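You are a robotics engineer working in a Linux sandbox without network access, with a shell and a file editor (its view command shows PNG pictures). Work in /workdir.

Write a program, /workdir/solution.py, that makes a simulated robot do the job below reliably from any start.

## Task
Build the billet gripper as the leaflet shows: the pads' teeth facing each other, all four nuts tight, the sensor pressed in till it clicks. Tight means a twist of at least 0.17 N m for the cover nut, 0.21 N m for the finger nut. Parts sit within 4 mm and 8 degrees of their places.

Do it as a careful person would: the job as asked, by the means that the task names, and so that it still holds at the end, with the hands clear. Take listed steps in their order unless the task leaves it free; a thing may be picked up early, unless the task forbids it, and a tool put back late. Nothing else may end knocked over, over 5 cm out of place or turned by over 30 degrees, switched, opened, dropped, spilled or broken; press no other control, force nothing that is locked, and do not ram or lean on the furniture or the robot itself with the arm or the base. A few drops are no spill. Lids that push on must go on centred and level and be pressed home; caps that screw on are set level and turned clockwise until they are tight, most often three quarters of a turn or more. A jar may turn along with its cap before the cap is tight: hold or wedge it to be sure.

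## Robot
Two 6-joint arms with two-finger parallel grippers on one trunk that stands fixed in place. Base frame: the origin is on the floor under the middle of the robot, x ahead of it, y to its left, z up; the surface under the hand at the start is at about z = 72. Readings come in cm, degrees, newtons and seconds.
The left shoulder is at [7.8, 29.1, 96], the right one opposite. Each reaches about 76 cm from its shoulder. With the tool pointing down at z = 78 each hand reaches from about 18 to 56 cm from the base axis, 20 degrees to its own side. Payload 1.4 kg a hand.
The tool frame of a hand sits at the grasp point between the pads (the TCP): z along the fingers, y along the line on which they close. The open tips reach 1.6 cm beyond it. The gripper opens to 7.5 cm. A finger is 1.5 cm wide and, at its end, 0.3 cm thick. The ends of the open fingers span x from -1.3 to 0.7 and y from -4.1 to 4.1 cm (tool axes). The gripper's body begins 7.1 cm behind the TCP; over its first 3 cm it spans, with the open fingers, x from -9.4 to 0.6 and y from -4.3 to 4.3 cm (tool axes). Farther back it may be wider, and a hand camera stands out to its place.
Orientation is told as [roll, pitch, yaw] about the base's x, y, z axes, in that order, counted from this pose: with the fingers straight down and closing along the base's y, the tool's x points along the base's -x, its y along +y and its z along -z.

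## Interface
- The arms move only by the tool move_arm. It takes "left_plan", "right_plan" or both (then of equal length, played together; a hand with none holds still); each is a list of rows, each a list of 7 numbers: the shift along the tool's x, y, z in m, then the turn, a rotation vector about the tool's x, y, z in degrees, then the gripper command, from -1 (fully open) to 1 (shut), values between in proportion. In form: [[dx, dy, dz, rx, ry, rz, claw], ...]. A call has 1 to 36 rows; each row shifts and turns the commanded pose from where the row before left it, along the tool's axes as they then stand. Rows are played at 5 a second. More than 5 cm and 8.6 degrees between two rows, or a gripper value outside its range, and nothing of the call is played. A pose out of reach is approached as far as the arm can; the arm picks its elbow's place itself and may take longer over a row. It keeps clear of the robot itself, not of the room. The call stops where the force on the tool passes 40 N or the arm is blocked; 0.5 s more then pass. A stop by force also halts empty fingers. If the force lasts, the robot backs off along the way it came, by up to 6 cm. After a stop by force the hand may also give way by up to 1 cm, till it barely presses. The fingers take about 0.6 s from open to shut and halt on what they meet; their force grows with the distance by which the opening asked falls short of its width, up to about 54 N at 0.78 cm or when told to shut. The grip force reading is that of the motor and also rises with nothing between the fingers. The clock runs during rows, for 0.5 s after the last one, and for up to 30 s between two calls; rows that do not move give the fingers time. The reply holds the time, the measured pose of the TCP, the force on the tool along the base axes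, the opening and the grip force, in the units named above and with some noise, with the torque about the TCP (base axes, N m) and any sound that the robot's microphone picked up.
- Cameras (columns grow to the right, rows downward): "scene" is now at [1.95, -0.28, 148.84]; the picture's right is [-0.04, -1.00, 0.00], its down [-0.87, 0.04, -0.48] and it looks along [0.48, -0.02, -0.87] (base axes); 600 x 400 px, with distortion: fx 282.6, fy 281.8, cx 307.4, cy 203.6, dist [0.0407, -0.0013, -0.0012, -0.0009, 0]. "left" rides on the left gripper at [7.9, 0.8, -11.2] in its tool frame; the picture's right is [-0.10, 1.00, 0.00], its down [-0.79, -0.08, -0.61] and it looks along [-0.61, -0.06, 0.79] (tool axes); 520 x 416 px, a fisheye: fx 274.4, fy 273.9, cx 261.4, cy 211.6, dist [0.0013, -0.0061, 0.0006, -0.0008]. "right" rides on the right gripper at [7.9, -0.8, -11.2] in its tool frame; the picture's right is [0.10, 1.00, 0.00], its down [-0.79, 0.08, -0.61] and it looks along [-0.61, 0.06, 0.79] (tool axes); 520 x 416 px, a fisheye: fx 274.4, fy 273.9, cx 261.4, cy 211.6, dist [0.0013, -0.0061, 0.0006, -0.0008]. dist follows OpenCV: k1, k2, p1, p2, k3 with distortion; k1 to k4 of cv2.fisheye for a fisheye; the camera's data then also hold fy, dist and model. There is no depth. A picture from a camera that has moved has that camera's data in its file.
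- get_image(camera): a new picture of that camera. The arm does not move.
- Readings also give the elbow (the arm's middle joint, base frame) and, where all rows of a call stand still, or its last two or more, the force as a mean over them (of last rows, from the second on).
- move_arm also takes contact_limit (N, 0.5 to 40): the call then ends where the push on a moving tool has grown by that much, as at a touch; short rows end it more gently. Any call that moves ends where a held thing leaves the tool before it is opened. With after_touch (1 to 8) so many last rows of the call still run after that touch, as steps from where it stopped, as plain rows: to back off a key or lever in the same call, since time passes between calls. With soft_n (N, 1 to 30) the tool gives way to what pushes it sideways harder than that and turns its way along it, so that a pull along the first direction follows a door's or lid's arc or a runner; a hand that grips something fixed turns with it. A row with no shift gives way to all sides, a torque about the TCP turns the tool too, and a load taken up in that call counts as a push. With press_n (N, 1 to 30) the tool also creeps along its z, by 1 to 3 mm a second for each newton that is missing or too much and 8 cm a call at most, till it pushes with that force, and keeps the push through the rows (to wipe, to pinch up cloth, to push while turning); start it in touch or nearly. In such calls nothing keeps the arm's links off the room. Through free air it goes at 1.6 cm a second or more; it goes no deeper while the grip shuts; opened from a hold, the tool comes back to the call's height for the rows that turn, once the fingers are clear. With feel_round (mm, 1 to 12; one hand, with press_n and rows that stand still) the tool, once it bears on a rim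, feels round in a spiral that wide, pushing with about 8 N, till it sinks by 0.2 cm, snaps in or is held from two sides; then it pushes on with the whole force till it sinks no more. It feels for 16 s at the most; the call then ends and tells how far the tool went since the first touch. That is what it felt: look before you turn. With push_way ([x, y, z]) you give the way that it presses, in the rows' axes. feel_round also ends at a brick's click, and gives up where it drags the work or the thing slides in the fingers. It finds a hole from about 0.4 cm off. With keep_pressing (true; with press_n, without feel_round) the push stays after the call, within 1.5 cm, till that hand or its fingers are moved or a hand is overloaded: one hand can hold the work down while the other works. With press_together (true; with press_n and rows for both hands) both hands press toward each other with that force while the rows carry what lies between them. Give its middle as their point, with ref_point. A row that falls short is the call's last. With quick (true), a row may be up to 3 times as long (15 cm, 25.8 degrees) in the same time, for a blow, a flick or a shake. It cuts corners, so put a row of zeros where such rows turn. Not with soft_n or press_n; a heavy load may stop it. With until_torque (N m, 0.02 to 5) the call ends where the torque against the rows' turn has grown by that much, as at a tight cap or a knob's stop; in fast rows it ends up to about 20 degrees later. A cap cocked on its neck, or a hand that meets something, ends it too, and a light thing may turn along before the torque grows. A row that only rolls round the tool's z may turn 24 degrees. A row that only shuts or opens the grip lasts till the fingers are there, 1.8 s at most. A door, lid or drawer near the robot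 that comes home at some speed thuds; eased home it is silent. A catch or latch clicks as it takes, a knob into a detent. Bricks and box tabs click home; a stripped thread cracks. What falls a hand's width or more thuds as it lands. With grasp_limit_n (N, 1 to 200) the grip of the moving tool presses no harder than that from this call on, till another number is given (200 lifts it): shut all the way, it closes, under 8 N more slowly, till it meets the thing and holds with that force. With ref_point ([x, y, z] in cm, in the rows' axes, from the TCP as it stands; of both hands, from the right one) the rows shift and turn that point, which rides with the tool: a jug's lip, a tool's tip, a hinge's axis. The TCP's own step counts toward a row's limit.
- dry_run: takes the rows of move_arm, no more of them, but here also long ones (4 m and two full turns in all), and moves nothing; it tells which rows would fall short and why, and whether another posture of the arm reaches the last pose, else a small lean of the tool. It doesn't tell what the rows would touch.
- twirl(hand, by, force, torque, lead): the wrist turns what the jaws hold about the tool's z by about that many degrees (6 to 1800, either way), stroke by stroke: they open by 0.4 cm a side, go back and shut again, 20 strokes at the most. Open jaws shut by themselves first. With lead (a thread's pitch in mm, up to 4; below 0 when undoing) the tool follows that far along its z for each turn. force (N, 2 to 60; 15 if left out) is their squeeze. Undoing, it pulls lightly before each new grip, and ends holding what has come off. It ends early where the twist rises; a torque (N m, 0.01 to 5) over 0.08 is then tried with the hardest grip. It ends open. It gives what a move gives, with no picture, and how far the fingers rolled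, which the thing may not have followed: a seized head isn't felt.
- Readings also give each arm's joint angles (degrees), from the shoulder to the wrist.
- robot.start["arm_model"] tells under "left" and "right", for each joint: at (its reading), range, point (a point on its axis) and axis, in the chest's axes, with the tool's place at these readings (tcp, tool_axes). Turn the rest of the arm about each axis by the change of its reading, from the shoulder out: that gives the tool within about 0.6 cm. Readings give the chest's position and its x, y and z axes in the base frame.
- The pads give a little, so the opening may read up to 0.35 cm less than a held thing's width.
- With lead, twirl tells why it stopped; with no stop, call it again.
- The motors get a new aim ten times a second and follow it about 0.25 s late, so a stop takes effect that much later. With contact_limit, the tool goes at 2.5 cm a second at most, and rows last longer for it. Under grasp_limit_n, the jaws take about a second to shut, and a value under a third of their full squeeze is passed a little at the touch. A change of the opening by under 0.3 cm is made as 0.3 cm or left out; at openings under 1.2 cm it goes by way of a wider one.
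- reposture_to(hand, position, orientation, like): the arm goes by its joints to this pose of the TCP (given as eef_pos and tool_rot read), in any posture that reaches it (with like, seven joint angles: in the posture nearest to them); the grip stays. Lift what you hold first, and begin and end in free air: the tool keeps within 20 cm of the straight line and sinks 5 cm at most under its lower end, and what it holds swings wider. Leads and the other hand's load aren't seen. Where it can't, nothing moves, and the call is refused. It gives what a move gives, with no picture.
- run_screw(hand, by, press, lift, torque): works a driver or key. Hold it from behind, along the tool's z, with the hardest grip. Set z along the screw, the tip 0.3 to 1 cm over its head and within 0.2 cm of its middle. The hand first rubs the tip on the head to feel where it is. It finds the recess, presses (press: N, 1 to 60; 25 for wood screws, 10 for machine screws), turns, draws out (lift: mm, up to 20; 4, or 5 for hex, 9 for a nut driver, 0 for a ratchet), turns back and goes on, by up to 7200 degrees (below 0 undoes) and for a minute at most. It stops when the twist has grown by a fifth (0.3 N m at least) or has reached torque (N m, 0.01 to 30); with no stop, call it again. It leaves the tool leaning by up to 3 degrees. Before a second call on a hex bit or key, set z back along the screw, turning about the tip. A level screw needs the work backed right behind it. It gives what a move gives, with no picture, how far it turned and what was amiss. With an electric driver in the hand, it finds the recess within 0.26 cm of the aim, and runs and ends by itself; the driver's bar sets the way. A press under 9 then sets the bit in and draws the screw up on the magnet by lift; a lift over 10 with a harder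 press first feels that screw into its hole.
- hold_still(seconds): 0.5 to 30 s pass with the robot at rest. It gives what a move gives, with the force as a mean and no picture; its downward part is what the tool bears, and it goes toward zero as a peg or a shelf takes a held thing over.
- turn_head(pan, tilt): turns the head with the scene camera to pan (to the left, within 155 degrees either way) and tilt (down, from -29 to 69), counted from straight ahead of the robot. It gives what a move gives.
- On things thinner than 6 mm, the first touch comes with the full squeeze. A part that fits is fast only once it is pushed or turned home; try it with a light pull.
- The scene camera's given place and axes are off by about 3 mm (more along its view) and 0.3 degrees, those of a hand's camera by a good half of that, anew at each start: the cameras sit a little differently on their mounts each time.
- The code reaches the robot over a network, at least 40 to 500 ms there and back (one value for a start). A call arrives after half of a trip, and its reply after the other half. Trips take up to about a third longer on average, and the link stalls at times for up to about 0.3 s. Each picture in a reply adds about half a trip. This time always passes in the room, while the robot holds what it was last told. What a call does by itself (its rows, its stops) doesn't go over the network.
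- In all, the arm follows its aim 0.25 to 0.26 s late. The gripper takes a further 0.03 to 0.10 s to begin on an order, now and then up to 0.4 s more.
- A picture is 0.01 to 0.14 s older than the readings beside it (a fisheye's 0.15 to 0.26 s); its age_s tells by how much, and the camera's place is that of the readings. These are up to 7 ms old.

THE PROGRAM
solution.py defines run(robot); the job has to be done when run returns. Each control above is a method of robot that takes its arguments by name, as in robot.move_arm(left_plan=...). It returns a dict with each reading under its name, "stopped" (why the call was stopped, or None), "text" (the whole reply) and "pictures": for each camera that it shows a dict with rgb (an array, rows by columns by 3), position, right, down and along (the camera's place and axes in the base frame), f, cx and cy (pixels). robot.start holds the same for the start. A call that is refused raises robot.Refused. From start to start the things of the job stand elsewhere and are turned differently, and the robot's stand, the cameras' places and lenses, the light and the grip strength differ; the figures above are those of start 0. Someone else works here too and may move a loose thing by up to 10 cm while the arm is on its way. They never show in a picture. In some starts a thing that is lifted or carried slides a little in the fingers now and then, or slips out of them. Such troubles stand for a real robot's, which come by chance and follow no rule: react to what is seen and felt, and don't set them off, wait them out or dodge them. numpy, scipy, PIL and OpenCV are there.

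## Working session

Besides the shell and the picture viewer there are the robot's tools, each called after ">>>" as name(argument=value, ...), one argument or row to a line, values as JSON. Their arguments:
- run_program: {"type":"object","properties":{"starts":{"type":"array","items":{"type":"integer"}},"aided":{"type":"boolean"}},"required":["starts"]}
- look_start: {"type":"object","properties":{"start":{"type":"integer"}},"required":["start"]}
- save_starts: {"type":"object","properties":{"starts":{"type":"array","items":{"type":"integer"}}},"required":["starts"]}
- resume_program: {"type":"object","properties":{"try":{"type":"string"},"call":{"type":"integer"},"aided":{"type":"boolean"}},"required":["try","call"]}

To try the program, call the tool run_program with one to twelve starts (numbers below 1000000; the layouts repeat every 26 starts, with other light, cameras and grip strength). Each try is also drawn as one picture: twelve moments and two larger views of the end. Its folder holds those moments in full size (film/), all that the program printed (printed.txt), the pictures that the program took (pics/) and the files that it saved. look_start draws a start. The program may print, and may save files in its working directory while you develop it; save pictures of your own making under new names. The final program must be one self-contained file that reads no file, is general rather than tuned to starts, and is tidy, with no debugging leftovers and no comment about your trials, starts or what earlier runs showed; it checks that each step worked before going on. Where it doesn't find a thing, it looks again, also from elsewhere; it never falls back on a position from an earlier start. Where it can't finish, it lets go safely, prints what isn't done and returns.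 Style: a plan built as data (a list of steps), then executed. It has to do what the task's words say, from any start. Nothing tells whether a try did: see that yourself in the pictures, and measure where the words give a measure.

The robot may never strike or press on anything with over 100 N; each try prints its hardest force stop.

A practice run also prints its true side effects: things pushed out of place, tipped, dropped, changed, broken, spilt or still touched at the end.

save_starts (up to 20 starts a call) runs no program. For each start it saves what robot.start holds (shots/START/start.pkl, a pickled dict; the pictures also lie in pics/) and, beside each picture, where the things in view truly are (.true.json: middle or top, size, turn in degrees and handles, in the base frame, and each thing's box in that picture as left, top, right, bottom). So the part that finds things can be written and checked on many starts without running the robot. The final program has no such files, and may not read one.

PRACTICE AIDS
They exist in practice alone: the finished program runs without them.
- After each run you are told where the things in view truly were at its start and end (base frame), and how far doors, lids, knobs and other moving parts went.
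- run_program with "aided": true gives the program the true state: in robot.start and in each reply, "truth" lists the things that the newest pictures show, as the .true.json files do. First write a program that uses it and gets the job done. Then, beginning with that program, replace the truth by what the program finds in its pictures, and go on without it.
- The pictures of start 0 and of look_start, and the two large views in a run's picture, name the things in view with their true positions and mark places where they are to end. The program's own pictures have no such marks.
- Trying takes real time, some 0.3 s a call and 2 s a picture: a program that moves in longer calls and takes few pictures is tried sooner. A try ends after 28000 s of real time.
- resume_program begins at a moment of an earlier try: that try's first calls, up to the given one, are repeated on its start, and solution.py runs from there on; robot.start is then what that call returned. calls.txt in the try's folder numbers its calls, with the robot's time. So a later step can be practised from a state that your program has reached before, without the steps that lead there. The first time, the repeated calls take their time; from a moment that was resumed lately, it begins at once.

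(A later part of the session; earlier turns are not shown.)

```bash
cd /workdir && cat src/3_pictures.py src/4_state.py
```

```text
# ---------------------------------------------------------------- pictures

class Picture:
    """One camera picture. Poses that its methods take are in the camera's frame."""

    def __init__(self, data):
        u, _, v = np.linalg.svd(np.array([data['right'], data['down'], data['along']], float).T)
        self.told = pose(data['position'], u @ v)
        self.focal = np.array([data['f'], data.get('fy', data['f'])])
        self.centre = np.array([data['cx'], data['cy']])
        self.dist, self.fisheye = np.array(data['dist'], float), data['model'] == 'fisheye'
        self.rgb = np.asarray(data['rgb'])[..., :3].astype(np.float32)
        self.light = cv2.GaussianBlur(128 * (self.rgb / 128) ** 1.8, (0, 0), 0.6)
        self.screens = []

    def project(self, points):
        k = self.dist
        if self.fisheye:
            r = np.hypot(points[..., 0], points[..., 1])
            t = np.arctan2(r, points[..., 2])
            bent = t * np.polyval([*k[3::-1], 1], t * t)
            return self.centre + self.focal * points[..., :2] * (bent / np.maximum(r, 1e-9))[..., None]
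        x, y = np.moveaxis(points[..., :2] / np.maximum(points[..., 2:], 1e-3), -1, 0)
        r = np.minimum(x * x + y * y, 9)
        radial = np.polyval([k[4], k[1], k[0], 1], r)
        return self.centre + self.focal * np.stack([x * radial + 2 * k[2] * x * y + k[3] * (r + 2 * x * x),
                                                    y * radial + 2 * k[3] * x * y + k[2] * (r + 2 * y * y)], -1)

    def shows(self, points, without=None):
        """Which points lie in the picture, with nothing known in front of them."""
        pixels = self.project(points)
        seen = ((pixels > 3) & (pixels < np.array(self.rgb.shape[1::-1]) - 4)).all(1) & (points[:, 2] > 1)
        if self.fisheye:
            seen &= np.linalg.norm(pixels - self.centre, axis=1) < 272
        for owner, shape, T, grow in self.screens:
            if owner is None or owner is not without:
                back = inverse(T)
                seen[seen] = ~shape.hides(apply(back, points[seen]), back[:3, 3], grow)
        return seen

    @staticmethod
    def read(image, pixels):
        pixels = pixels.astype(np.float32)
        return cv2.remap(image, pixels[..., 0], pixels[..., 1], cv2.INTER_LINEAR, borderMode=cv2.BORDER_REPLICATE)

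    def outline(self, shape, T, owner=None):
        """The visible edge points of a shape, their pixels, their normals and their weights."""
        eye = inverse(T)[:3, 3]
        points, tangents = shape.edges(eye)
        seen = ~shape.hides(points, eye)
        view = eye - shape.points
        seen[:len(view)] &= (view * shape.faces[:, :3]).sum(1) * (view * shape.faces[:, 3:]).sum(1) <= 0
        seen[seen] = self.shows(apply(T, points[seen]), owner)
        points, tangents = points[seen], tangents[seen]
        pixels = self.project(apply(T, points))
        along = (self.project(apply(T, points + 0.01 * tangents)) - pixels) * 100
        length = np.maximum(np.linalg.norm(along, axis=1), 1e-9)
        return points, pixels, np.c_[-along[:, 1], along[:, 0]] / length[:, None], np.minimum(length * shape.step / 3, 1)

    def crossings(self, pixels, normals, reach):
        """Offsets and strengths of the picture's edges along each normal."""
        steps = np.arange(-reach - 0.5, reach + 0.75, 0.5)
        spots = pixels[:, None] + steps[None, :, None] * normals[:, None]
        side = np.c_[normals[:, 1], -normals[:, 0]][:, None]
        left, middle, right = (self.read(self.light, spots + k * side) for k in (-1, 0, 1))
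        profile = (left + middle + right) / 3
        level = cv2.blur(profile.mean(2), (13, 1))[:, 1:-1] + 30

        def contrast(change):
            grey = change.mean(2, keepdims=True)
            return np.sqrt(grey[..., 0] ** 2 + 2 * ((change - grey) ** 2).sum(2)) / level

        g = np.maximum(contrast(profile[:, 2:] - profile[:, :-2]) - 0.35 * contrast((right - left)[:, 1:-1]), 0)
        a, b, c = g[:, :-2], g[:, 1:-1], g[:, 2:]
        offsets = steps[2:-2] + 0.25 * np.clip((a - c) / np.minimum(a - 2 * b + c, -1e-9), -1, 1)
        return offsets, np.where((b >= a) & (b > c) & (b > 0.012), b * b / (b * b + 0.04 ** 2), 0)

    def motion(self, T, points, pixels):
        """How the pixels move for each small twist of the shape."""
        return np.stack([self.project(apply(T @ twist(e * 1e-4), points)) - pixels for e in np.eye(6)], -1) * 1e4

    def fit(self, shape, expected, doubt, start=None, owner=None, widths=(2.5, 1.5, 1, 0.7, 0.7)):
        """Draws the shape's edges onto the picture's; gives the pose, what the picture tells and how well it fits."""
        T, prior = expected if start is None else start, np.linalg.inv(doubt)
        for width in widths:
            points, pixels, normals, weights = self.outline(shape, T, owner)
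            if weights.sum() < 3:
                return Fit(T, np.zeros((6, 6)), 0.0, 0.0)
            offsets, strengths = self.crossings(pixels, normals, np.ceil(2.5 * width + 1))
            J = np.einsum('nij,ni->nj', self.motion(T, points, pixels), normals)
            away, step = untwist(inverse(expected) @ T), np.zeros(6)
            for _ in range(4):
                pull = strengths * np.exp(-0.5 * ((offsets - (J @ step)[:, None]) / width) ** 2)
                total = pull.sum(1)
                target = (pull * offsets).sum(1) / np.maximum(total, 1e-9)
                support = weights * total / (total + 0.25)
                told = J.T @ (J * support[:, None]) / width ** 2
                step = np.linalg.solve(told + prior, J.T @ (support * target) / width ** 2 - prior @ away)
            T = T @ twist(step)
        return Fit(T, told, support.sum() / weights.sum(), weights.sum())

    def slide(self, shape, T, reach, owner=None):
        """Swings the shape about the camera to where its edges match best, within so many pixels."""
        points, pixels, normals, weights = self.outline(shape, T, owner)
        if weights.sum() < 3:
            return T
        grey = self.light.mean(2, keepdims=True)
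        layers = np.concatenate([grey, 1.41 * (self.light - grey)], 2)
        gx, gy = (cv2.Sobel(layers, cv2.CV_32F, *order) / (8 * (grey + 30)) for order in ((1, 0), (0, 1)))
        xx, xy, yy = (gx * gx).sum(2), (gx * gy).sum(2), (gy * gy).sum(2)
        grain = cv2.GaussianBlur(np.stack([xx - yy, 2 * xy], -1) / (xx + yy + 0.035 ** 2)[..., None], (0, 0), 1.5)
        grain = np.pad(grain, ((reach, reach), (reach, reach), (0, 0)))
        cells = np.round(pixels[:, ::-1]).astype(int)
        low, high = cells.min(0), cells.max(0) + 1
        stencil = np.zeros((*(high - low), 2), np.float32)
        nx, ny = normals.T
        np.add.at(stencil, tuple((cells - low).T), np.c_[nx * nx - ny * ny, 2 * nx * ny] * weights[:, None])
        match = cv2.matchTemplate(grain[low[0]:high[0] + 2 * reach, low[1]:high[1] + 2 * reach], stencil, cv2.TM_CCORR)
        centre = apply(T, points.mean(0))[None]
        swing = np.linalg.pinv(self.motion(np.eye(4), centre, self.project(centre))[0, :, 3:])
        return twist(np.r_[0, 0, 0, swing @ (np.array(cv2.minMaxLoc(match)[3]) - reach)]) @ T


Fit = namedtuple('Fit', 'pose told quality amount')
Find = namedtuple('Find', 'score kind pose')

CELL = 0.25
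CORNER, EXTENT = np.array([-15.0, -95.0]), np.array([480, 760])


def cells(points, size=CELL):
    return (np.asarray(points)[..., :2] - CORNER) / size


def places(low=(0, 0), high=EXTENT):
    """The points of the table's plane that a range of cells stands for."""
    i, j = np.meshgrid(np.arange(low[0], high[0]), np.arange(low[1], high[1]), indexing='ij')
    return np.stack([CORNER[0] + i * CELL, CORNER[1] + j * CELL, np.full(i.shape, TABLE)], -1)


def fill(image, spots, value):
    cv2.fillConvexPoly(image, cv2.convexHull(np.round(spots[:, ::-1] * 16).astype(np.int32)), value, shift=4)


def disc(radius):
    return cv2.getStructuringElement(cv2.MORPH_ELLIPSE, (2 * radius + 1, 2 * radius + 1))


class TopView:
    """A picture laid flat on the table's plane and sorted into colours, judged against the table's own."""

    def __init__(self, picture, camera, bare=None, centre=None, radius=None):
        self.picture, self.camera = picture, camera
        self.low, high = np.zeros(2, int), EXTENT
        if centre is not None:
            self.low, high = (np.clip(cells(centre) + k * radius / CELL, 0, EXTENT).astype(int) for k in (-1, 1))
        self.window = np.s_[self.low[0]:high[0], self.low[1]:high[1]]
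        self.places = places(self.low, high)
        points = apply(inverse(camera), self.places)
        coarse = points[::2, ::2]
        seen = picture.shows(coarse.reshape(-1, 3)).reshape(coarse.shape[:2]).repeat(2, 0).repeat(2, 1)
        self.seen = seen[:points.shape[0], :points.shape[1]].astype(np.float32)
        logs = np.log(picture.read(cv2.GaussianBlur(picture.rgb, (0, 0), 0.7), picture.project(points)) + 4)
        tone = np.stack([logs[..., 0] - logs[..., 1], logs[..., 1] - logs[..., 2], logs.mean(2)], -1)
        self.colours = self.sort(tone - self.table_tone(tone, None if bare is None else bare[self.window]))

    def table_tone(self, tone, bare):
        """The bare table's colour at each place: known from before, or the commonest warm one in the middle."""
        seen = self.seen > 0
        if bare is not None and (seen & bare).sum() > 200:
            usual = np.median(tone[seen & bare], axis=0)
        else:
            rays = self.places - self.camera[:3, 3]
            middle = rays @ self.camera[:3, 2] > 0.9 * np.linalg.norm(rays, axis=2)
            warm = tone[seen & middle & (tone[..., 0] > -0.08) & (tone[..., 1] > 0.08) & (tone[..., 2] > 3.9)]
            warm = warm[::1 + len(warm) // 600] if len(warm) else tone[0]
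            usual = warm[np.argmax((np.abs(warm[:, None] - warm) < [0.03, 0.03, 0.15]).all(2).sum(1))]
        local = usual
        for _ in range(2):
            plain = (seen & (np.abs(tone - local) < [0.06, 0.06, 0.25]).all(2)).astype(np.float32)[..., None]
            sums = cv2.blur(cv2.blur(np.concatenate([tone * plain, plain], 2), (61, 61)), (61, 61))
            local = (sums[..., :3] + 0.02 * usual) / (sums[..., 3:] + 0.02)
        return local

    def sort(self, tone):
        red, warm, light = np.moveaxis(tone, -1, 0)
        neutral = ramp(warm, -0.07, -0.13) * ramp(warm, -0.42, -0.3) * ramp(red, -0.26, -0.18)
        dull = ramp(warm, 0.3, 0.15) * ramp(warm, -0.5, -0.35) * ramp(red, -0.35, -0.2)
        colours = dict(
            table=ramp(np.abs(red), 0.12, 0.06) * ramp(np.abs(warm), 0.13, 0.07) * ramp(light, 0.35, 0.2)
            * ramp(light, -0.9, -0.6),
            yellow=ramp(warm, 0.15, 0.35) * ramp(0.5 * warm - red, -0.04, 0.04) * ramp(red, -0.15, -0.05),
            orange=ramp(red, 0.1, 0.25) * ramp(red - 0.4 * warm, 0, 0.08),
            green=ramp(red, -0.2, -0.4) * ramp(warm, -0.1, 0.02),
            blue=ramp(warm, -0.3, -0.45),
            grey=neutral * ramp(light, -0.9, -0.65),
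            metal=neutral,
            dark=dull * ramp(light, -0.4, -0.7),
            white=ramp(light, 0.15, 0.3) * dull,
            teal=ramp(red, -0.14, -0.2) * ramp(warm, -0.06, -0.12) * ramp(warm, -0.38, -0.3) * ramp(light, -0.3, -0.5))
        return {name: (layer * self.seen).astype(np.float32) for name, layer in colours.items()}

    def shadow(self, points):
        """The cells in which the camera sees these points."""
        eye = self.camera[:3, 3]
        return cells(eye + (points - eye) * ((eye[2] - TABLE) / np.maximum(eye[2] - points[:, 2:], 2))) - self.low

    def cut(self, layer, low, high):
        inner, outer = np.clip(low, 0, layer.shape), np.clip(high, 0, layer.shape)
        piece = np.zeros(high - low, np.float32)
        if (outer > inner).all():
            (a, b), (c, d) = inner - low, outer - low
            piece[a:c, b:d] = layer[inner[0]:outer[0], inner[1]:outer[1]]
        return piece

    def match(self, kind, T, reach):
        """Shifts a thing over the table to where the colours fit it best."""
        eye = self.camera[:3, 3]
        whole = self.shadow(apply(T, kind.shape.corners()))
        low, high = np.floor(whole.min(0)).astype(int) - 5, np.ceil(whole.max(0)).astype(int) + 6
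        if (high - low).max() > 200:
            return Find(-1.0, kind, T)
        names = [None] + list(self.colours)
        paint = np.zeros(high - low, np.uint8)
        for solid in sorted(kind.shape.solids, key=lambda s: -np.linalg.norm(apply(T, s.corners.mean(0)) - eye)):
            for corners, colour in [(solid.corners, solid.colour)] + (solid.marks if T[2, 2] > 0.5 else []):
                fill(paint, self.shadow(apply(T, corners)) - low, 1 + names.index(colour))
        body = (paint > 0).astype(np.uint8)
        rim = cv2.dilate(body, disc(4)) > cv2.dilate(body, disc(1))
        paint[cv2.erode(body, disc(1)) == 0] = 0

        def total(layer, mask):
            return cv2.matchTemplate(self.cut(layer, low - reach, high + reach), mask.astype(np.float32), cv2.TM_CCORR)

        inside = paint > 1
        hits = sum(total(self.colours[names[k - 1]], paint == k) for k in np.unique(paint[inside]))
        around = 0.6 * total(self.colours[kind.colour], rim) + 0.4 * total(self.seen - self.colours['table'], rim)
        score = hits / (0.6 * total(self.seen, inside) + 0.4 * max(inside.sum(), 1)) \
            - (around + 0.3) / (total(self.seen, rim) + 1)
        near = score >= score.max() - 0.015
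        near &= np.hypot(*(np.indices(score.shape).T - np.unravel_index(score.argmax(), score.shape)).T) < 3
        move = (np.argwhere(near).mean(0) - reach) * CELL * (1 - kind.size[2] / 2 / (eye[2] - TABLE))
        return Find(float(score.max()), kind, shift(*move) @ T)

    def seeds(self, kind, allowed, count):
        """Places on the table at which a patch of the thing's colour stands out."""
        width = np.sort(kind.size[:2])[0] / CELL / 3
        layer = self.colours[kind.colour]
        if kind is HOUSING:
            layer = cv2.GaussianBlur(layer, (0, 0), width)
        blob = cv2.GaussianBlur(layer, (0, 0), width) - cv2.GaussianBlur(layer, (0, 0), 3 * width)
        peaks = (blob >= cv2.dilate(blob, disc(int(2 + kind.size[:2].max())))) & (blob > (0.02 if kind is HOUSING else 0.12))
        spots = np.argwhere(peaks & allowed)
        eye = self.camera[:3, 3]
        nearer = 1 - min(kind.size[2], kind.rests[0][2, 3] + kind.size[2]) * 0.4 / (eye[2] - TABLE)
        return [np.r_[(eye + (self.places[i, j] - eye) * nearer)[:2], TABLE]
                for i, j in spots[np.argsort(-blob[tuple(spots.T)])[:count]]]

    def locate(self, kind, seed, rest):
        """The best pose near a seed, by colour first and by edges then."""
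        period, span = kind.period(rest), np.ptp(apply(rest, kind.shape.corners()), axis=0)[:2].max()
        headings = range(0, period, 10 if span > 8 else 15) if period else [0]
        if kind is HOUSING:
            headings = np.arctan2(seed[1], seed[0]) / RAD + np.arange(-80, 81, 10)
< truncated lines 266-328 >
...)), [], []
        self.doubt[:60, :60] = np.diag(np.tile(self.ARM_SIGMAS.ravel(), 2) ** 2)
        self.head_moved()

    def redefine(self, slot, J, noise):
        """From now on the slot's error is J times the old errors, plus noise."""
        rows = J @ self.doubt
        self.doubt[slot], self.doubt[:, slot] = rows, rows.T
        self.doubt[slot, slot] = rows @ J.T + noise

    def pick(self, slot, factor=np.eye(6)):
        J = np.zeros((6, self.SIZE))
        J[:, slot] = factor
        return J

    def head_moved(self):
        self.errors[self.HEAD] = 0
        self.redefine(self.HEAD, np.zeros((6, self.SIZE)), spread(0.3, 0.3, 0.5, 0.3, 0.3, 0.3))

    def arm_moved(self, arm, change):
        slot = slice(arm.slot.start + self.PASSING.start, arm.slot.start + self.PASSING.stop)
        kept = np.exp(-np.abs(change) / 15 - np.abs(change).sum() / 90)
        self.errors[slot] *= kept
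        self.redefine(slot, self.pick(slot, np.diag(kept)), np.diag((1 - kept ** 2) * self.ARM_SIGMAS[3] ** 2))

    def tool(self, arm):
        """The true tool pose, and its twist in the base frame for each error."""
        T, points, axes = chain(arm.side, arm.true_joints())
        J = np.zeros((6, self.SIZE))
        J[:, arm.slot][:, :24] = np.vstack([np.cross(points, axes).T, axes.T]) * RAD @ arm.error_terms()
        return T, J

    def camera(self, arm, picture):
        if arm is None:
            T = picture.told @ twist(self.errors[self.HEAD])
            return T, self.pick(self.HEAD, adjoint(T))
        T, J = self.tool(arm)
        T = T @ arm.mount @ twist(self.errors[arm.slot][self.MOUNT])
        J[:, arm.slot][:, self.MOUNT] = adjoint(T)
        return T, J

    def frame(self, thing):
        T, J = (np.eye(4), 0) if thing.holder is None else self.tool(thing.holder)
        T = T @ thing.pose
        return T, J + self.pick(thing.slot, adjoint(T))

    def add(self, kind, T):
        used = {thing.slot.start for thing in self.things}
        start = next(k for k in range(self.HEAD.stop, self.SIZE, 6) if k not in used)
        self.things.append(Thing(kind, T, slice(start, start + 6)))
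        return self.things[-1]

    def lay(self, thing, T, noise, support=None):
        """The thing stands at T, give or take the noise in level axes, on the same table as the support."""
        thing.holder, thing.pose = None, T
        level = adjoint(inverse(T) @ pose(apply(T, thing.kind.nose if thing.fitted else thing.kind.middle)))
        J = np.zeros((6, self.SIZE))
        if support is not None:
            J = adjoint(inverse(T)) @ self.frame(support)[1] if thing.fitted \
                else self.pick(support.slot, level @ np.diag([0, 0, 1, 0, 0, 0]))
        self.redefine(thing.slot, J, level @ noise @ level.T)

    def hold(self, thing, arm, meant, held, noise):
        """The jaws, meant to stand at a pose, have centred and squared the thing; in their plane it has stayed put."""
        (tool, tool_J), tips, kept = self.tool(arm), shift(z=TIP), np.array([1, 0, 1, 0, 1, 0])
        J = kept[:, None] * adjoint(inverse(tool @ tips)) @ (self.frame(thing)[1] - tool_J)
        off = twist(kept * untwist(inverse(tool @ tips) @ meant @ tips))
        thing.holder, thing.pose = arm, tips @ off @ inverse(held @ tips)
        about = adjoint(inverse(thing.pose) @ tips)
        self.redefine(thing.slot, about @ J, about @ noise @ about.T)

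    def loosen(self, thing, noise):
        """A held thing may have slid in the jaws by this much."""
        about = adjoint(inverse(thing.pose) @ shift(z=TIP))
        self.doubt[thing.slot, thing.slot] += about @ noise @ about.T

    def expect_fingertips(self, arm):
        camera = arm.mount @ twist(self.errors[arm.slot][self.MOUNT])
        H = np.zeros((6, self.SIZE))
        H[:, arm.slot][:, self.MOUNT] = -adjoint(camera)
        return inverse(camera), H, H @ self.doubt @ H.T + spread(0.06, 0.04, 0.06, 0.4, 0.4, 0.4)

    def expect(self, arm, picture, thing):
        """Where the camera should see the thing, how that hangs on the errors, and how sure it is."""
        camera, camera_J = self.camera(arm, picture)
        T, J = self.frame(thing)
        H = adjoint(inverse(T)) @ (J - camera_J)
        seen = inverse(camera) @ T
        middle = apply(seen, thing.kind.middle)
        bias = spread(*[2e-4 * np.linalg.norm(middle)] * 3, *[1.5 / thing.kind.size.max()] * 3)
        bias[:3, :3] += np.outer(middle, middle) * (0.1 / thing.kind.size.max() ** 1.15 + 0.02 * (thing.kind.size[1] < 4)) ** 2
        about = adjoint(inverse(seen) @ pose(middle))
        return seen, H, H @ self.doubt @ H.T + about @ bias @ about.T

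    def learn(self, expected, H, doubt, fit):
        gain = self.doubt @ H.T @ np.linalg.inv(doubt)
        change = gain @ untwist(inverse(expected) @ fit.pose)
        self.doubt -= gain @ (doubt - np.linalg.inv(np.linalg.inv(doubt) + fit.told)) @ gain.T
        self.doubt = (self.doubt + self.doubt.T) / 2
        self.errors[:self.HEAD.stop] += change[:self.HEAD.stop]
        for thing in self.things:
            thing.pose = thing.pose @ twist(change[thing.slot])


# ---------------------------------------------------------------- arms

TIP = 0.95
WIDEST = 7.5


def read_pose(place, angles):
    return pose(place, Rotation.from_euler('xyz', angles, degrees=True).as_matrix()) @ DOWN


class Arm:
    """One arm. It keeps track of the commanded joints, since the soft joints rest off their command."""

    def __init__(self, robot, name, knowledge):
        self.robot, self.name, self.side, self.knowledge = robot, name, SIDES[name], knowledge
        self.slot = slice(0, 30) if name == 'left' else slice(30, 60)
        self.q, self.load, self.claw, self.mount, self.width = None, None, -1.0, None, 0.0
        self.read(robot.start)
        knowledge.arms.append(self)
        self.command = self.q

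    def note(self, reply):
        for arm in self.knowledge.arms:
            arm.read(reply)

    def read(self, reply):
        self.reply = reply
        self.told = read_pose(reply[self.name + '_eef_pos'], reply[self.name + '_tool_rot'])
        q = joints(self.side, self.told)
        if not np.isfinite(q).all():
            q = np.delete(np.array(reply[self.name + '_joint angles'], float), 2)
        if self.q is not None:
            self.knowledge.arm_moved(self, q - self.q)
        self.q, self.opening = q, reply[self.name + '_opening']

    def error_terms(self, q=None):
        """How the joints' errors follow from the filter's, as the arm stands or at rest in another posture."""
        lag = self.command - self.q if q is None else np.zeros(6)
        load = gravity_load(self.side, self.q if q is None else q) - STIFFNESS * lag
        return np.hstack([np.eye(6), np.diag(load), np.diag(np.tanh(lag / 0.2)), np.eye(6)])

    def error(self, q=None):
        return self.error_terms(q) @ self.knowledge.errors[self.slot][:24]

    def true_joints(self):
        return self.q + self.error()

    def tool(self):
        return forward(self.side, self.true_joints())

    def reading_for(self, T):
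        """The joint readings at which the tool truly has this pose."""
        q = joints(self.side, T)
        return q - self.error(q) if np.isfinite(q).all() else q

    def room_at(self, tools):
        return room(joints(self.side, tools) - self.knowledge.errors[self.slot][Knowledge.OFFSET])

    def resync(self):
        """Makes the command known again after the robot has changed it, by setting it to the reading."""
        try:
            self.note(self.robot.reposture_to(hand=self.name, position=list(self.reply[self.name + '_eef_pos']),
                                              orientation=list(self.reply[self.name + '_tool_rot'])))
        except self.robot.Refused:
            pass
        self.command = self.q

    def play(self, *commands, pace=1.0, wait=0, **options):
        """Moves through joint commands in a straight line from each to the next; tells why it stopped, if it did."""
        poses = [forward(self.side, self.command)]
        for command in commands:
            command = np.clip(command, LOWEST, HIGHEST)
            _, _, axes = chain(self.side, command)
            change = command - self.command
            steps = 1
            while True:
                stretch = [forward(self.side, self.command + change * k / steps) for k in range(steps + 1)]
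                worst = max(max(np.divide(gap(a, b), (4.5, 8.0))) for a, b in zip(stretch, stretch[1:])) / pace
                if worst <= 1:
                    break
                steps = int(steps * worst) + 1
            poses += stretch[1:]
            self.command = command
        poses += poses[-1:] * wait
        rows = [[*map(float, untwist(inverse(a) @ b) / [100, 100, 100, RAD, RAD, RAD]), self.claw]
                for a, b in zip(poses, poses[1:])]
        for first in range(0, len(rows), 36):
            self.note(self.robot.move_arm(**{self.name + '_plan': rows[first:first + 36]}, **options))
            if self.reply['stopped']:
                why = self.reply['stopped']
                for arm in self.knowledge.arms:
                    arm.resync()
                return why
        return None

    def strain(self, q, force, point):
        """How far the joints give under a force, in N, on a point of the tool."""
        return jacobian(self.side, q, apply(forward(self.side, q), point))[:3].T @ force / (100 * RAD * STIFFNESS)

    def twist(self):
        """The clockwise torque about the vertical that the tool applies: from the joints' give and from the motors."""
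        J = jacobian(self.side, self.q, apply(forward(self.side, self.q), (0, 0, TIP))) / RAD
        J[:3] /= 100
        lag = self.command - self.q
        lag[3:] -= np.clip(lag, -FRICTION, FRICTION)[3:]
        noise, usual = np.diag((STIFFNESS * [0.3, 0.5, 0.8, 0.5, 0.3, 0.15]) ** 2), np.diag([9, 9, 9, 0.25, 0.25, 1])
        wrench = usual @ J @ np.linalg.solve(J.T @ usual @ J + noise, STIFFNESS * lag)
        return (self.reply[self.name + '_torque'][2] - wrench[5]) / 2

    def trail(self, q, way):
        """How far the command has to be ahead of the joints to move them one way or the other."""
        load = np.zeros(6)
        if self.load is not None:
            load = self.strain(q, -UP * self.load.kind.weight, apply(self.load.pose, self.load.kind.middle))
        return way * (FRICTION + GEAR_LOSS * np.abs(gravity_load(self.side, q) / STIFFNESS + load)) - load

    def follow(self, *readings, **options):
        """Moves the joints through these readings, taking up their friction before each leg."""
        commands, start = [self.command], self.q
        for goal in readings:
            way = np.clip((goal - start) / 0.3, -1, 1)
            taut = start + self.trail(start, way)
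            if np.abs(taut - commands[-1]).max() > 0.35 and np.abs(goal - start).max() < 15:
                commands.append(taut)
            commands.append(goal + self.trail(goal, way))
            start = goal
        return self.play(*commands[1:], **options)

    def open_to(self, opening):
        """Sets the jaws' opening for the moves that follow."""
        self.claw = float(np.clip(1 - 2 * opening / WIDEST, -1, 1))

    def set_jaws(self, opening, grasp_limit_n=200):
        self.open_to(opening)
        return self.play(wait=2, grasp_limit_n=grasp_limit_n)

    def miss(self, goal, point):
        """The shift of a point of the tool, and the turn, that are still needed to reach a tool pose."""
        tool = self.tool()
        return np.r_[apply(goal, point) - apply(tool, point), untwist(goal @ inverse(tool))[3:]]

    def nudge(self, change):
        """Turns some joints a little, and leaves the commands of the others as they are."""
        way = np.sign(change)
        lag = way * np.maximum(way * self.trail(self.q, 0.8 * way), way * (self.command - self.q))
        return self.play(np.where(way, self.q + change + lag, self.command), pace=0.4)

    def settle(self, goal, point=(0, 0, TIP), within=(0.08, 0.12, 1.0), tries=5):
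        """Brings a point of the tool to its place, leaving the stiff large joints alone where the wrist will do."""
        scale = np.array([within[0], within[0], within[1], *[within[2] * RAD] * 3])
        for _ in range(tries):
            miss = self.miss(goal, point) / scale
            if np.abs(miss).max() < 1:
                return True
            J = jacobian(self.side, self.true_joints(), apply(self.tool(), point)) / scale[:, None]
            options = []
            for used in ([3, 4], [3, 4, 5], [1, 3, 4], [1, 3, 4, 5], [0, 1, 3, 4, 5], [1, 2, 3, 4, 5], range(6)):
                change = np.zeros(6)
                change[used] = np.linalg.lstsq(J[:, used], miss, rcond=None)[0]
                options.append((np.sum((miss - J @ change) ** 2) + 0.02 * np.sum(J[:, used] ** 2), change))
            change = min(options, key=lambda option: option[0])[1]
            if self.nudge(change * (np.linalg.norm(J * change, axis=0) > 0.4)):
                return False
        return np.abs(self.miss(goal, point) / scale).max() < 1

    def glide(self, goal, pace=0.5, **options):
        """Moves the tool along a straight line."""
        start = self.tool()
        way = np.r_[goal[:3, 3] - start[:3, 3], untwist(inverse(start) @ goal)[3:]]
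        steps = 1 + int(max(np.divide(gap(start, goal), (4.0, 7.0))) / pace)
        readings = [self.reading_for(pose(way[:3] * k) @ start @ twist(np.r_[0, 0, 0, way[3:] * k]))
                    for k in np.arange(1, steps + 1) / steps]
        if not np.isfinite(readings).all():
            raise Trouble('a straight move is out of reach')
        return self.follow(*readings, **options)

    def links(self, q=None):
        """Points along the arm from the shoulder to the fingertips."""
        tool, points, _ = chain(self.side, self.true_joints() if q is None else q)
        return np.vstack([points[1:5], apply(tool, [(-4.4, 0, -8), (0, 0, 0), (7.9, 0, -11.2)])])

    def balls(self, q=None):
        """The arm, its hand and what that holds, as centres and radii."""
        q = self.true_joints() if q is None else q
        ends, tool = np.c_[self.links(q), [6, 6, 5, 4.5, 6, 4.3, 3]], forward(self.side, q)
        balls = np.linspace(ends[[0, 1, 2, 3, 4, 4]], ends[[1, 2, 3, 4, 5, 6]], 6).reshape(-1, 4)
        if self.load is None:
            return balls
        held = apply(tool @ self.load.pose, self.load.kind.shape.points[::12])
        return np.vstack([balls, np.c_[held, np.full(len(held), 0.5)]])

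    def shape(self):
        """The arm above the gripper, coarsely, in the base frame."""
        s, cube = Shape(), np.vstack([square(-1, 1, -1, 1, -1), square(-1, 1, -1, 1, 1)])
        ends = self.links()
        for a, b, half in ((0, 1, 5), (1, 2, 5), (2, 3, 4), (3, 4, 3.5), (4, 6, 2)):
            s.solid('dark', ends[a] + half * cube, ends[b] + half * cube)
        return s
```

```bash
cd /workdir && sed -n 262,299p src/3_pictures.py; sed -n 1,32p src/4_state.py; cat src/5_plan.py
```

```text
        period, span = kind.period(rest), np.ptp(apply(rest, kind.shape.corners()), axis=0)[:2].max()
        headings = range(0, period, 10 if span > 8 else 15) if period else [0]
        if kind is HOUSING:
            headings = np.arctan2(seed[1], seed[0]) / RAD + np.arange(-80, 81, 10)
        finds = [self.match(kind, pose(seed) @ turn('z', a) @ rest, int(5 + span * 1.5)) for a in headings]
        scores = np.array([find.score for find in finds])
        peaks = np.flatnonzero((scores >= np.roll(scores, 1)) & (scores >= np.roll(scores, -1))
                               & (scores > max(0.15, scores.max() - 0.2)))
        results = []
        for k in peaks[np.argsort(-scores[peaks])][:4]:
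            T = finds[k].pose
            centre = pose(apply(T, kind.middle))
            rough = max((self.match(kind, centre @ turn('z', a) @ inverse(centre) @ T, 3)
                         for a in ((0, -3, 3, -6, 6) if period else (0,))), key=lambda find: find.score)
            level = adjoint(pose(axes=rough.pose[:3, :3].T))
            loose = 0.15 if self.picture.fisheye else 0.02
            fit = self.picture.fit(kind.shape, inverse(self.camera) @ rough.pose,
                                   level @ spread(0.4, 0.4, loose, 5 * loose, 5 * loose, 8) @ level.T,
                                   widths=(4, 2.5, 1.5, 1, 0.7) if self.picture.fisheye else (1, 0.7))
            results.append(Find((rough.score + fit.quality) / 2, kind, self.camera @ fit.pose))
        return results

    def find(self, kinds, allowed=None):
        """The things in view, best first, no two in one place."""
        allowed = self.seen > 0 if allowed is None else allowed[self.window]
        finds = [find for kind in kinds for seed in self.seeds(kind, allowed, 4 + 3 * kind.count)
                 for rest in kind.rests for find in self.locate(kind, seed, rest)]
        kept, taken = [], np.zeros(self.seen.shape, np.uint8)
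        for find in sorted(finds, key=lambda find: -find.score):
            mask = np.zeros_like(taken)
            for solid in find.kind.shape.solids:
                fill(mask, self.shadow(apply(find.pose, solid.corners)), 1)
            mask &= self.colours[find.kind.colour] > 0.5
            if find.score > 0.3 and (mask & taken).sum() < 0.35 * mask.sum():
                kept.append(find)
                taken |= mask
        return kept


# ---------------------------------------------------------------- what is known

class Thing:
    """One thing. While a hand holds it, its pose is counted in that hand's tool frame."""

    def __init__(self, kind, T, slot):
        self.kind, self.pose, self.slot = kind, T, slot
        self.holder, self.fitted, self.verified, self.score = None, False, False, 1.0

    def world(self):
        return self.pose if self.holder is None else self.holder.tool() @ self.pose

    def centre(self):
        return apply(self.world(), self.kind.middle)


class Knowledge:
    """A Kalman filter over the errors of the arms and cameras and the poses of the things."""

    # Per arm: joint offsets, sag under load, backlash, errors that pass with the posture, camera mount.
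    OFFSET, SAG, PLAY, PASSING, MOUNT = (slice(k, k + 6) for k in range(0, 30, 6))
    ARM_SIGMAS = np.array([[1, 1, 1.5, 2, 2, 2], [0, 0.08, 0.08, 0.3, 0.3, 0.1], [0.2, 0.08, 0.08, 0.1, 0.1, 0.1],
                           [0.05, 0.04, 0.04, 0.08, 0.08, 0.08], [0.13, 0.13, 0.35, 0.003, 0.003, 0.003]])
    HEAD = slice(60, 66)
    SIZE = 66 + 6 * 24

    def __init__(self):
        self.errors, self.doubt, self.things, self.arms = np.zeros(self.SIZE), np.zeros((self.SIZE, self.SIZE)), [], []
        self.doubt[:60, :60] = np.diag(np.tile(self.ARM_SIGMAS.ravel(), 2) ** 2)
        self.head_moved()


# ---------------------------------------------------------------- obstacles and grasps

def hand_points():
    """Points on the hand as x, y, z and the side of the finger that carries them; those near the tips first."""
    tips, rest = [], []
    for a, b in zip(FINGER_OUTLINE, FINGER_OUTLINE[1:]):
        near = min(a[1], b[1]) >= -3
        for x, z, thick in np.linspace(a, b, 2 + int(np.hypot(*(b - a)[:2]) / (0.4 if near else 1.2)))[1:]:
            (tips if near else rest).extend((x, side * y, z, side) for side in (1, -1) for y in (0, thick))
    rest += [(x, y, -6.3, 0) for x in np.linspace(-9.4, 0.7, 7) for y in np.linspace(-5.2, 5.2, 7)]
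    rest += [(x, y, -9.5, 0) for x in (-9.4, -4.4, 0.7) for y in (-5.2, 0, 5.2)]
    rest += [(x, y, z, 0) for z in (-12, -15, -18, -21) for x, y, _ in circle(-4.4, 0, 3.6, 0, 8)]
    rest += [(x, y, z, 0) for x, z in ((8.8, -10.5), (7, -11.9), (10.1, -12.3), (8.4, -13.6)) for y in (-1.7, 0, 1.7)]
    rest += [(x, 0, -11.6, 0) for x in (1.5, 3, 4.5, 6)]
    return np.array(tips + rest), len(tips)


HAND, TIP_POINTS = hand_points()
SHELF = Shape()
SHELF.solid('dark', square(-15, 14.5, -42, 42, 85), square(-15, 14.5, -42, 42, 92))


class Obstacles:
    """A height map of what stands on the table, and the robot's own shelf above it."""

    CELL = 0.2

    def __init__(self, things, wall, level):
        self.heights = np.full((EXTENT * CELL / self.CELL).astype(int), level, np.float32)
        solids = [apply(thing.pose, solid.corners) for thing in things for solid in thing.kind.shape.solids]
        for corners in sorted(solids, key=lambda corners: corners[:, 2].max()):
            fill(self.heights, cells(corners, self.CELL), float(corners[:, 2].max()))
        for corners in wall:
            fill(self.heights, cells(corners, self.CELL), float(corners[:, 2].max()))
        self.grown = {}

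    def above(self, points, margin):
        """How far each point is over whatever lies within the margin of it."""
        if margin not in self.grown:
            self.grown[margin] = cv2.dilate(self.heights, disc(round(margin / self.CELL)))
        i, j = np.moveaxis(np.clip(np.round(cells(points, self.CELL)).astype(int), 0, np.array(self.heights.shape) - 1), -1, 0)
        x, y, z = np.moveaxis(points, -1, 0)
        shelf = (x < 14.5 + margin) & (np.abs(y) < 42 + margin) & (z > 85 - margin) & (z < 92 + margin)
        return np.where(shelf, -9, z - self.grown[margin][i, j])

    def clearance(self, tools, openings, margin=0.2, carried=np.zeros((0, 3))):
        """The least height of the hand, and of what it carries, over the obstacles, for each tool pose."""
        R, p = np.swapaxes(tools[:, :3, :3], 1, 2), tools[:, None, :3, 3]
        points = HAND[:, :3] @ R + p + HAND[:, 3:] * R[:, None, 1] * np.reshape(openings, (-1, 1, 1)) / 2
        least = np.minimum(self.above(points[:, :TIP_POINTS], margin).min(1),
                           self.above(points[:, TIP_POINTS:], margin + 0.6).min(1) - 0.3)
        return np.minimum(least, self.above(carried @ R + p, margin).min(1, initial=99))


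# `tool` is the tool's pose in the thing's frame before the jaws shut, `held` the same afterwards.
Grasp = namedtuple('Grasp', 'tool held span grip')
Stop = namedtuple('Stop', 'thing tool opening')
Carry = namedtuple('Carry', 'cost arm grasp source target final')


def tilt_of(tools):
    return np.arctan2(-tools[..., 2, 0], -tools[..., 2, 2]) / RAD


def level(tools):
    """Whether the jaws close along the level, with the fingers leaning no more than the hand's shape allows."""
    return (np.abs(tools[..., 2, 1]) < 0.1) & (tilt_of(tools) > -41) & (tilt_of(tools) < 76)


def grasps(kind):
    """All the ways to hold a thing that keep the fingertips off the table."""
    options = []
    flips = (0,) if len(kind.spins) > 1 and all(rest[2, 2] > 0.99 for rest in kind.rests) else (0, 180)
    for grip, flip, lean in product(kind.grips, flips, range(-180, 180, 5)):
        held = pose(grip.point) @ turn('z', grip.across) @ aim((0, 0, 0), flip, lean) @ shift(z=-TIP)
        for rest in kind.rests:
            if level(rest @ held):
                low = apply(rest @ held, HAND[:TIP_POINTS, :3])[:, 2].min()
                held = inverse(rest) @ shift(z=max(0.14 - low, 0)) @ rest @ held
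                pivot = inverse(rest) @ pose(apply(rest, grip.point))
                span = (grip.width + 2.4 * np.sin(abs(grip.skew) * RAD)) / np.cos(grip.skew * RAD)
                options.append(Grasp(pivot @ turn('z', grip.skew) @ inverse(pivot) @ held, held, min(span, 5.9), grip))
                break
    return options


def posture_cost(arm, tools, lift, stretch=2.0):
    """How awkward these tool poses are for an arm; infinite where they, or the poses above them, are out of reach."""
    q = joints(arm.side, shift(z=lift) @ tools)
    left = np.minimum(arm.room_at(tools), arm.room_at(shift(z=lift) @ tools))
    cost = ((tilt_of(tools) - 15) / 35) ** 2 + stretch * ramp(q[..., 2], 70, 25) ** 2 + ((q[..., 4] - 90) / 45) ** 2 \
        + (q[..., 5] / 130) ** 2 + 2 * ramp(left, 10, 2) ** 2
    return np.where(left > 2, cost, np.inf)


def site_costs(kind, sites, arm, options, obstacles, lift, stretch=2.0):
    """For each pose of the thing and each grasp: the cost, the best equivalent pose's turn, and the jaws' opening."""
    spins = np.array([turn('z', spin) for spin in (kind.spins if abs(sites[0][2, 2]) > 0.9 else (0,))])
    tools = np.array(sites)[:, None, None] @ spins @ np.array([grasp.tool for grasp in options])[:, None]
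    cost, todo = np.full(tools.shape[:3], np.inf), level(tools)
    cost[todo] = posture_cost(arm, tools[todo], lift, stretch)
    if len(sites) > 1:
        cost[(cost > 4) | (cost > cost.min(2, keepdims=True))] = np.inf
    spans = np.broadcast_to(np.array([grasp.span for grasp in options])[:, None], cost.shape)
    openings, todo = np.zeros(cost.shape), np.isfinite(cost)
    todo[todo] = obstacles.clearance(shift(z=lift) @ tools[todo], spans[todo] + 1.6) > 0.1
    cost[~todo] = np.inf
    for slack, margin, extra in ((1.6, 0.6, 0), (1.6, 0.2, 0.4), (0.9, 0.2, 1.2)):
        free = todo.copy()
        free[todo] = obstacles.clearance(tools[todo], spans[todo] + slack, margin) > 0.05
        cost[free] += extra
        openings[free] = spans[free] + slack
        todo &= ~free
    cost[todo] = np.inf
    best = cost.argmin(2)[..., None]
    return (np.take_along_axis(cost, best, 2)[..., 0] + [grasp.grip.cost / 2 for grasp in options],
            spins[best[..., 0]], np.take_along_axis(openings, best, 2)[..., 0])


def plan_carry(kind, source, seat, rise, relays, arms, obstacles, favourite=None):
    """The first carry of the cheapest way to the seat, straight or by setting the thing down in between."""
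    options = grasps(kind)
    after = [grasp._replace(tool=grasp.held, span=grasp.grip.width) for grasp in options]
    starts = [site_costs(kind, [source], arm, options, obstacles, 2.5) for arm in arms]
    ends = [site_costs(kind, [seat], arm, after, obstacles, rise + 0.3, 4.0) for arm in arms]
    direct = np.array([2 * end[0][0] for end in ends]) + [np.inf if grasp.grip.short is None else 0 for grasp in options]
    onward, via = direct, np.full(direct.shape, -1)
    if relays:
        stops = [site_costs(kind, relays, arm, after, obstacles, 3.0) for arm in arms]
        costs = np.array([stop[0] for stop in stops])
        for _ in range(3):
            by_relay = costs + (costs + onward[:, None]).min((0, 2))[:, None] + 3
            via = np.where(by_relay.min(1) < direct, by_relay.argmin(1), -1)
            onward = np.minimum(direct, by_relay.min(1))
    total = np.array([start[0][0] - 0.7 * (arm is favourite) for start, arm in zip(starts, arms)]) + onward
    a, g = np.unravel_index(total.argmin(), total.shape)
    if not np.isfinite(total[a, g]):
        return None

    def stop(table, site, k, grasp):
        T = site @ table[1][k, g]
        return Stop(T, T @ grasp.tool, table[2][k, g])

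    k = via[a, g]
    target = stop(ends[a], seat, 0, after[g]) if k < 0 else stop(stops[a], relays[k], k, after[g])
    return Carry(total[a, g], arms[a], options[g], stop(starts[a], source, 0, options[g]), target, k < 0)
```

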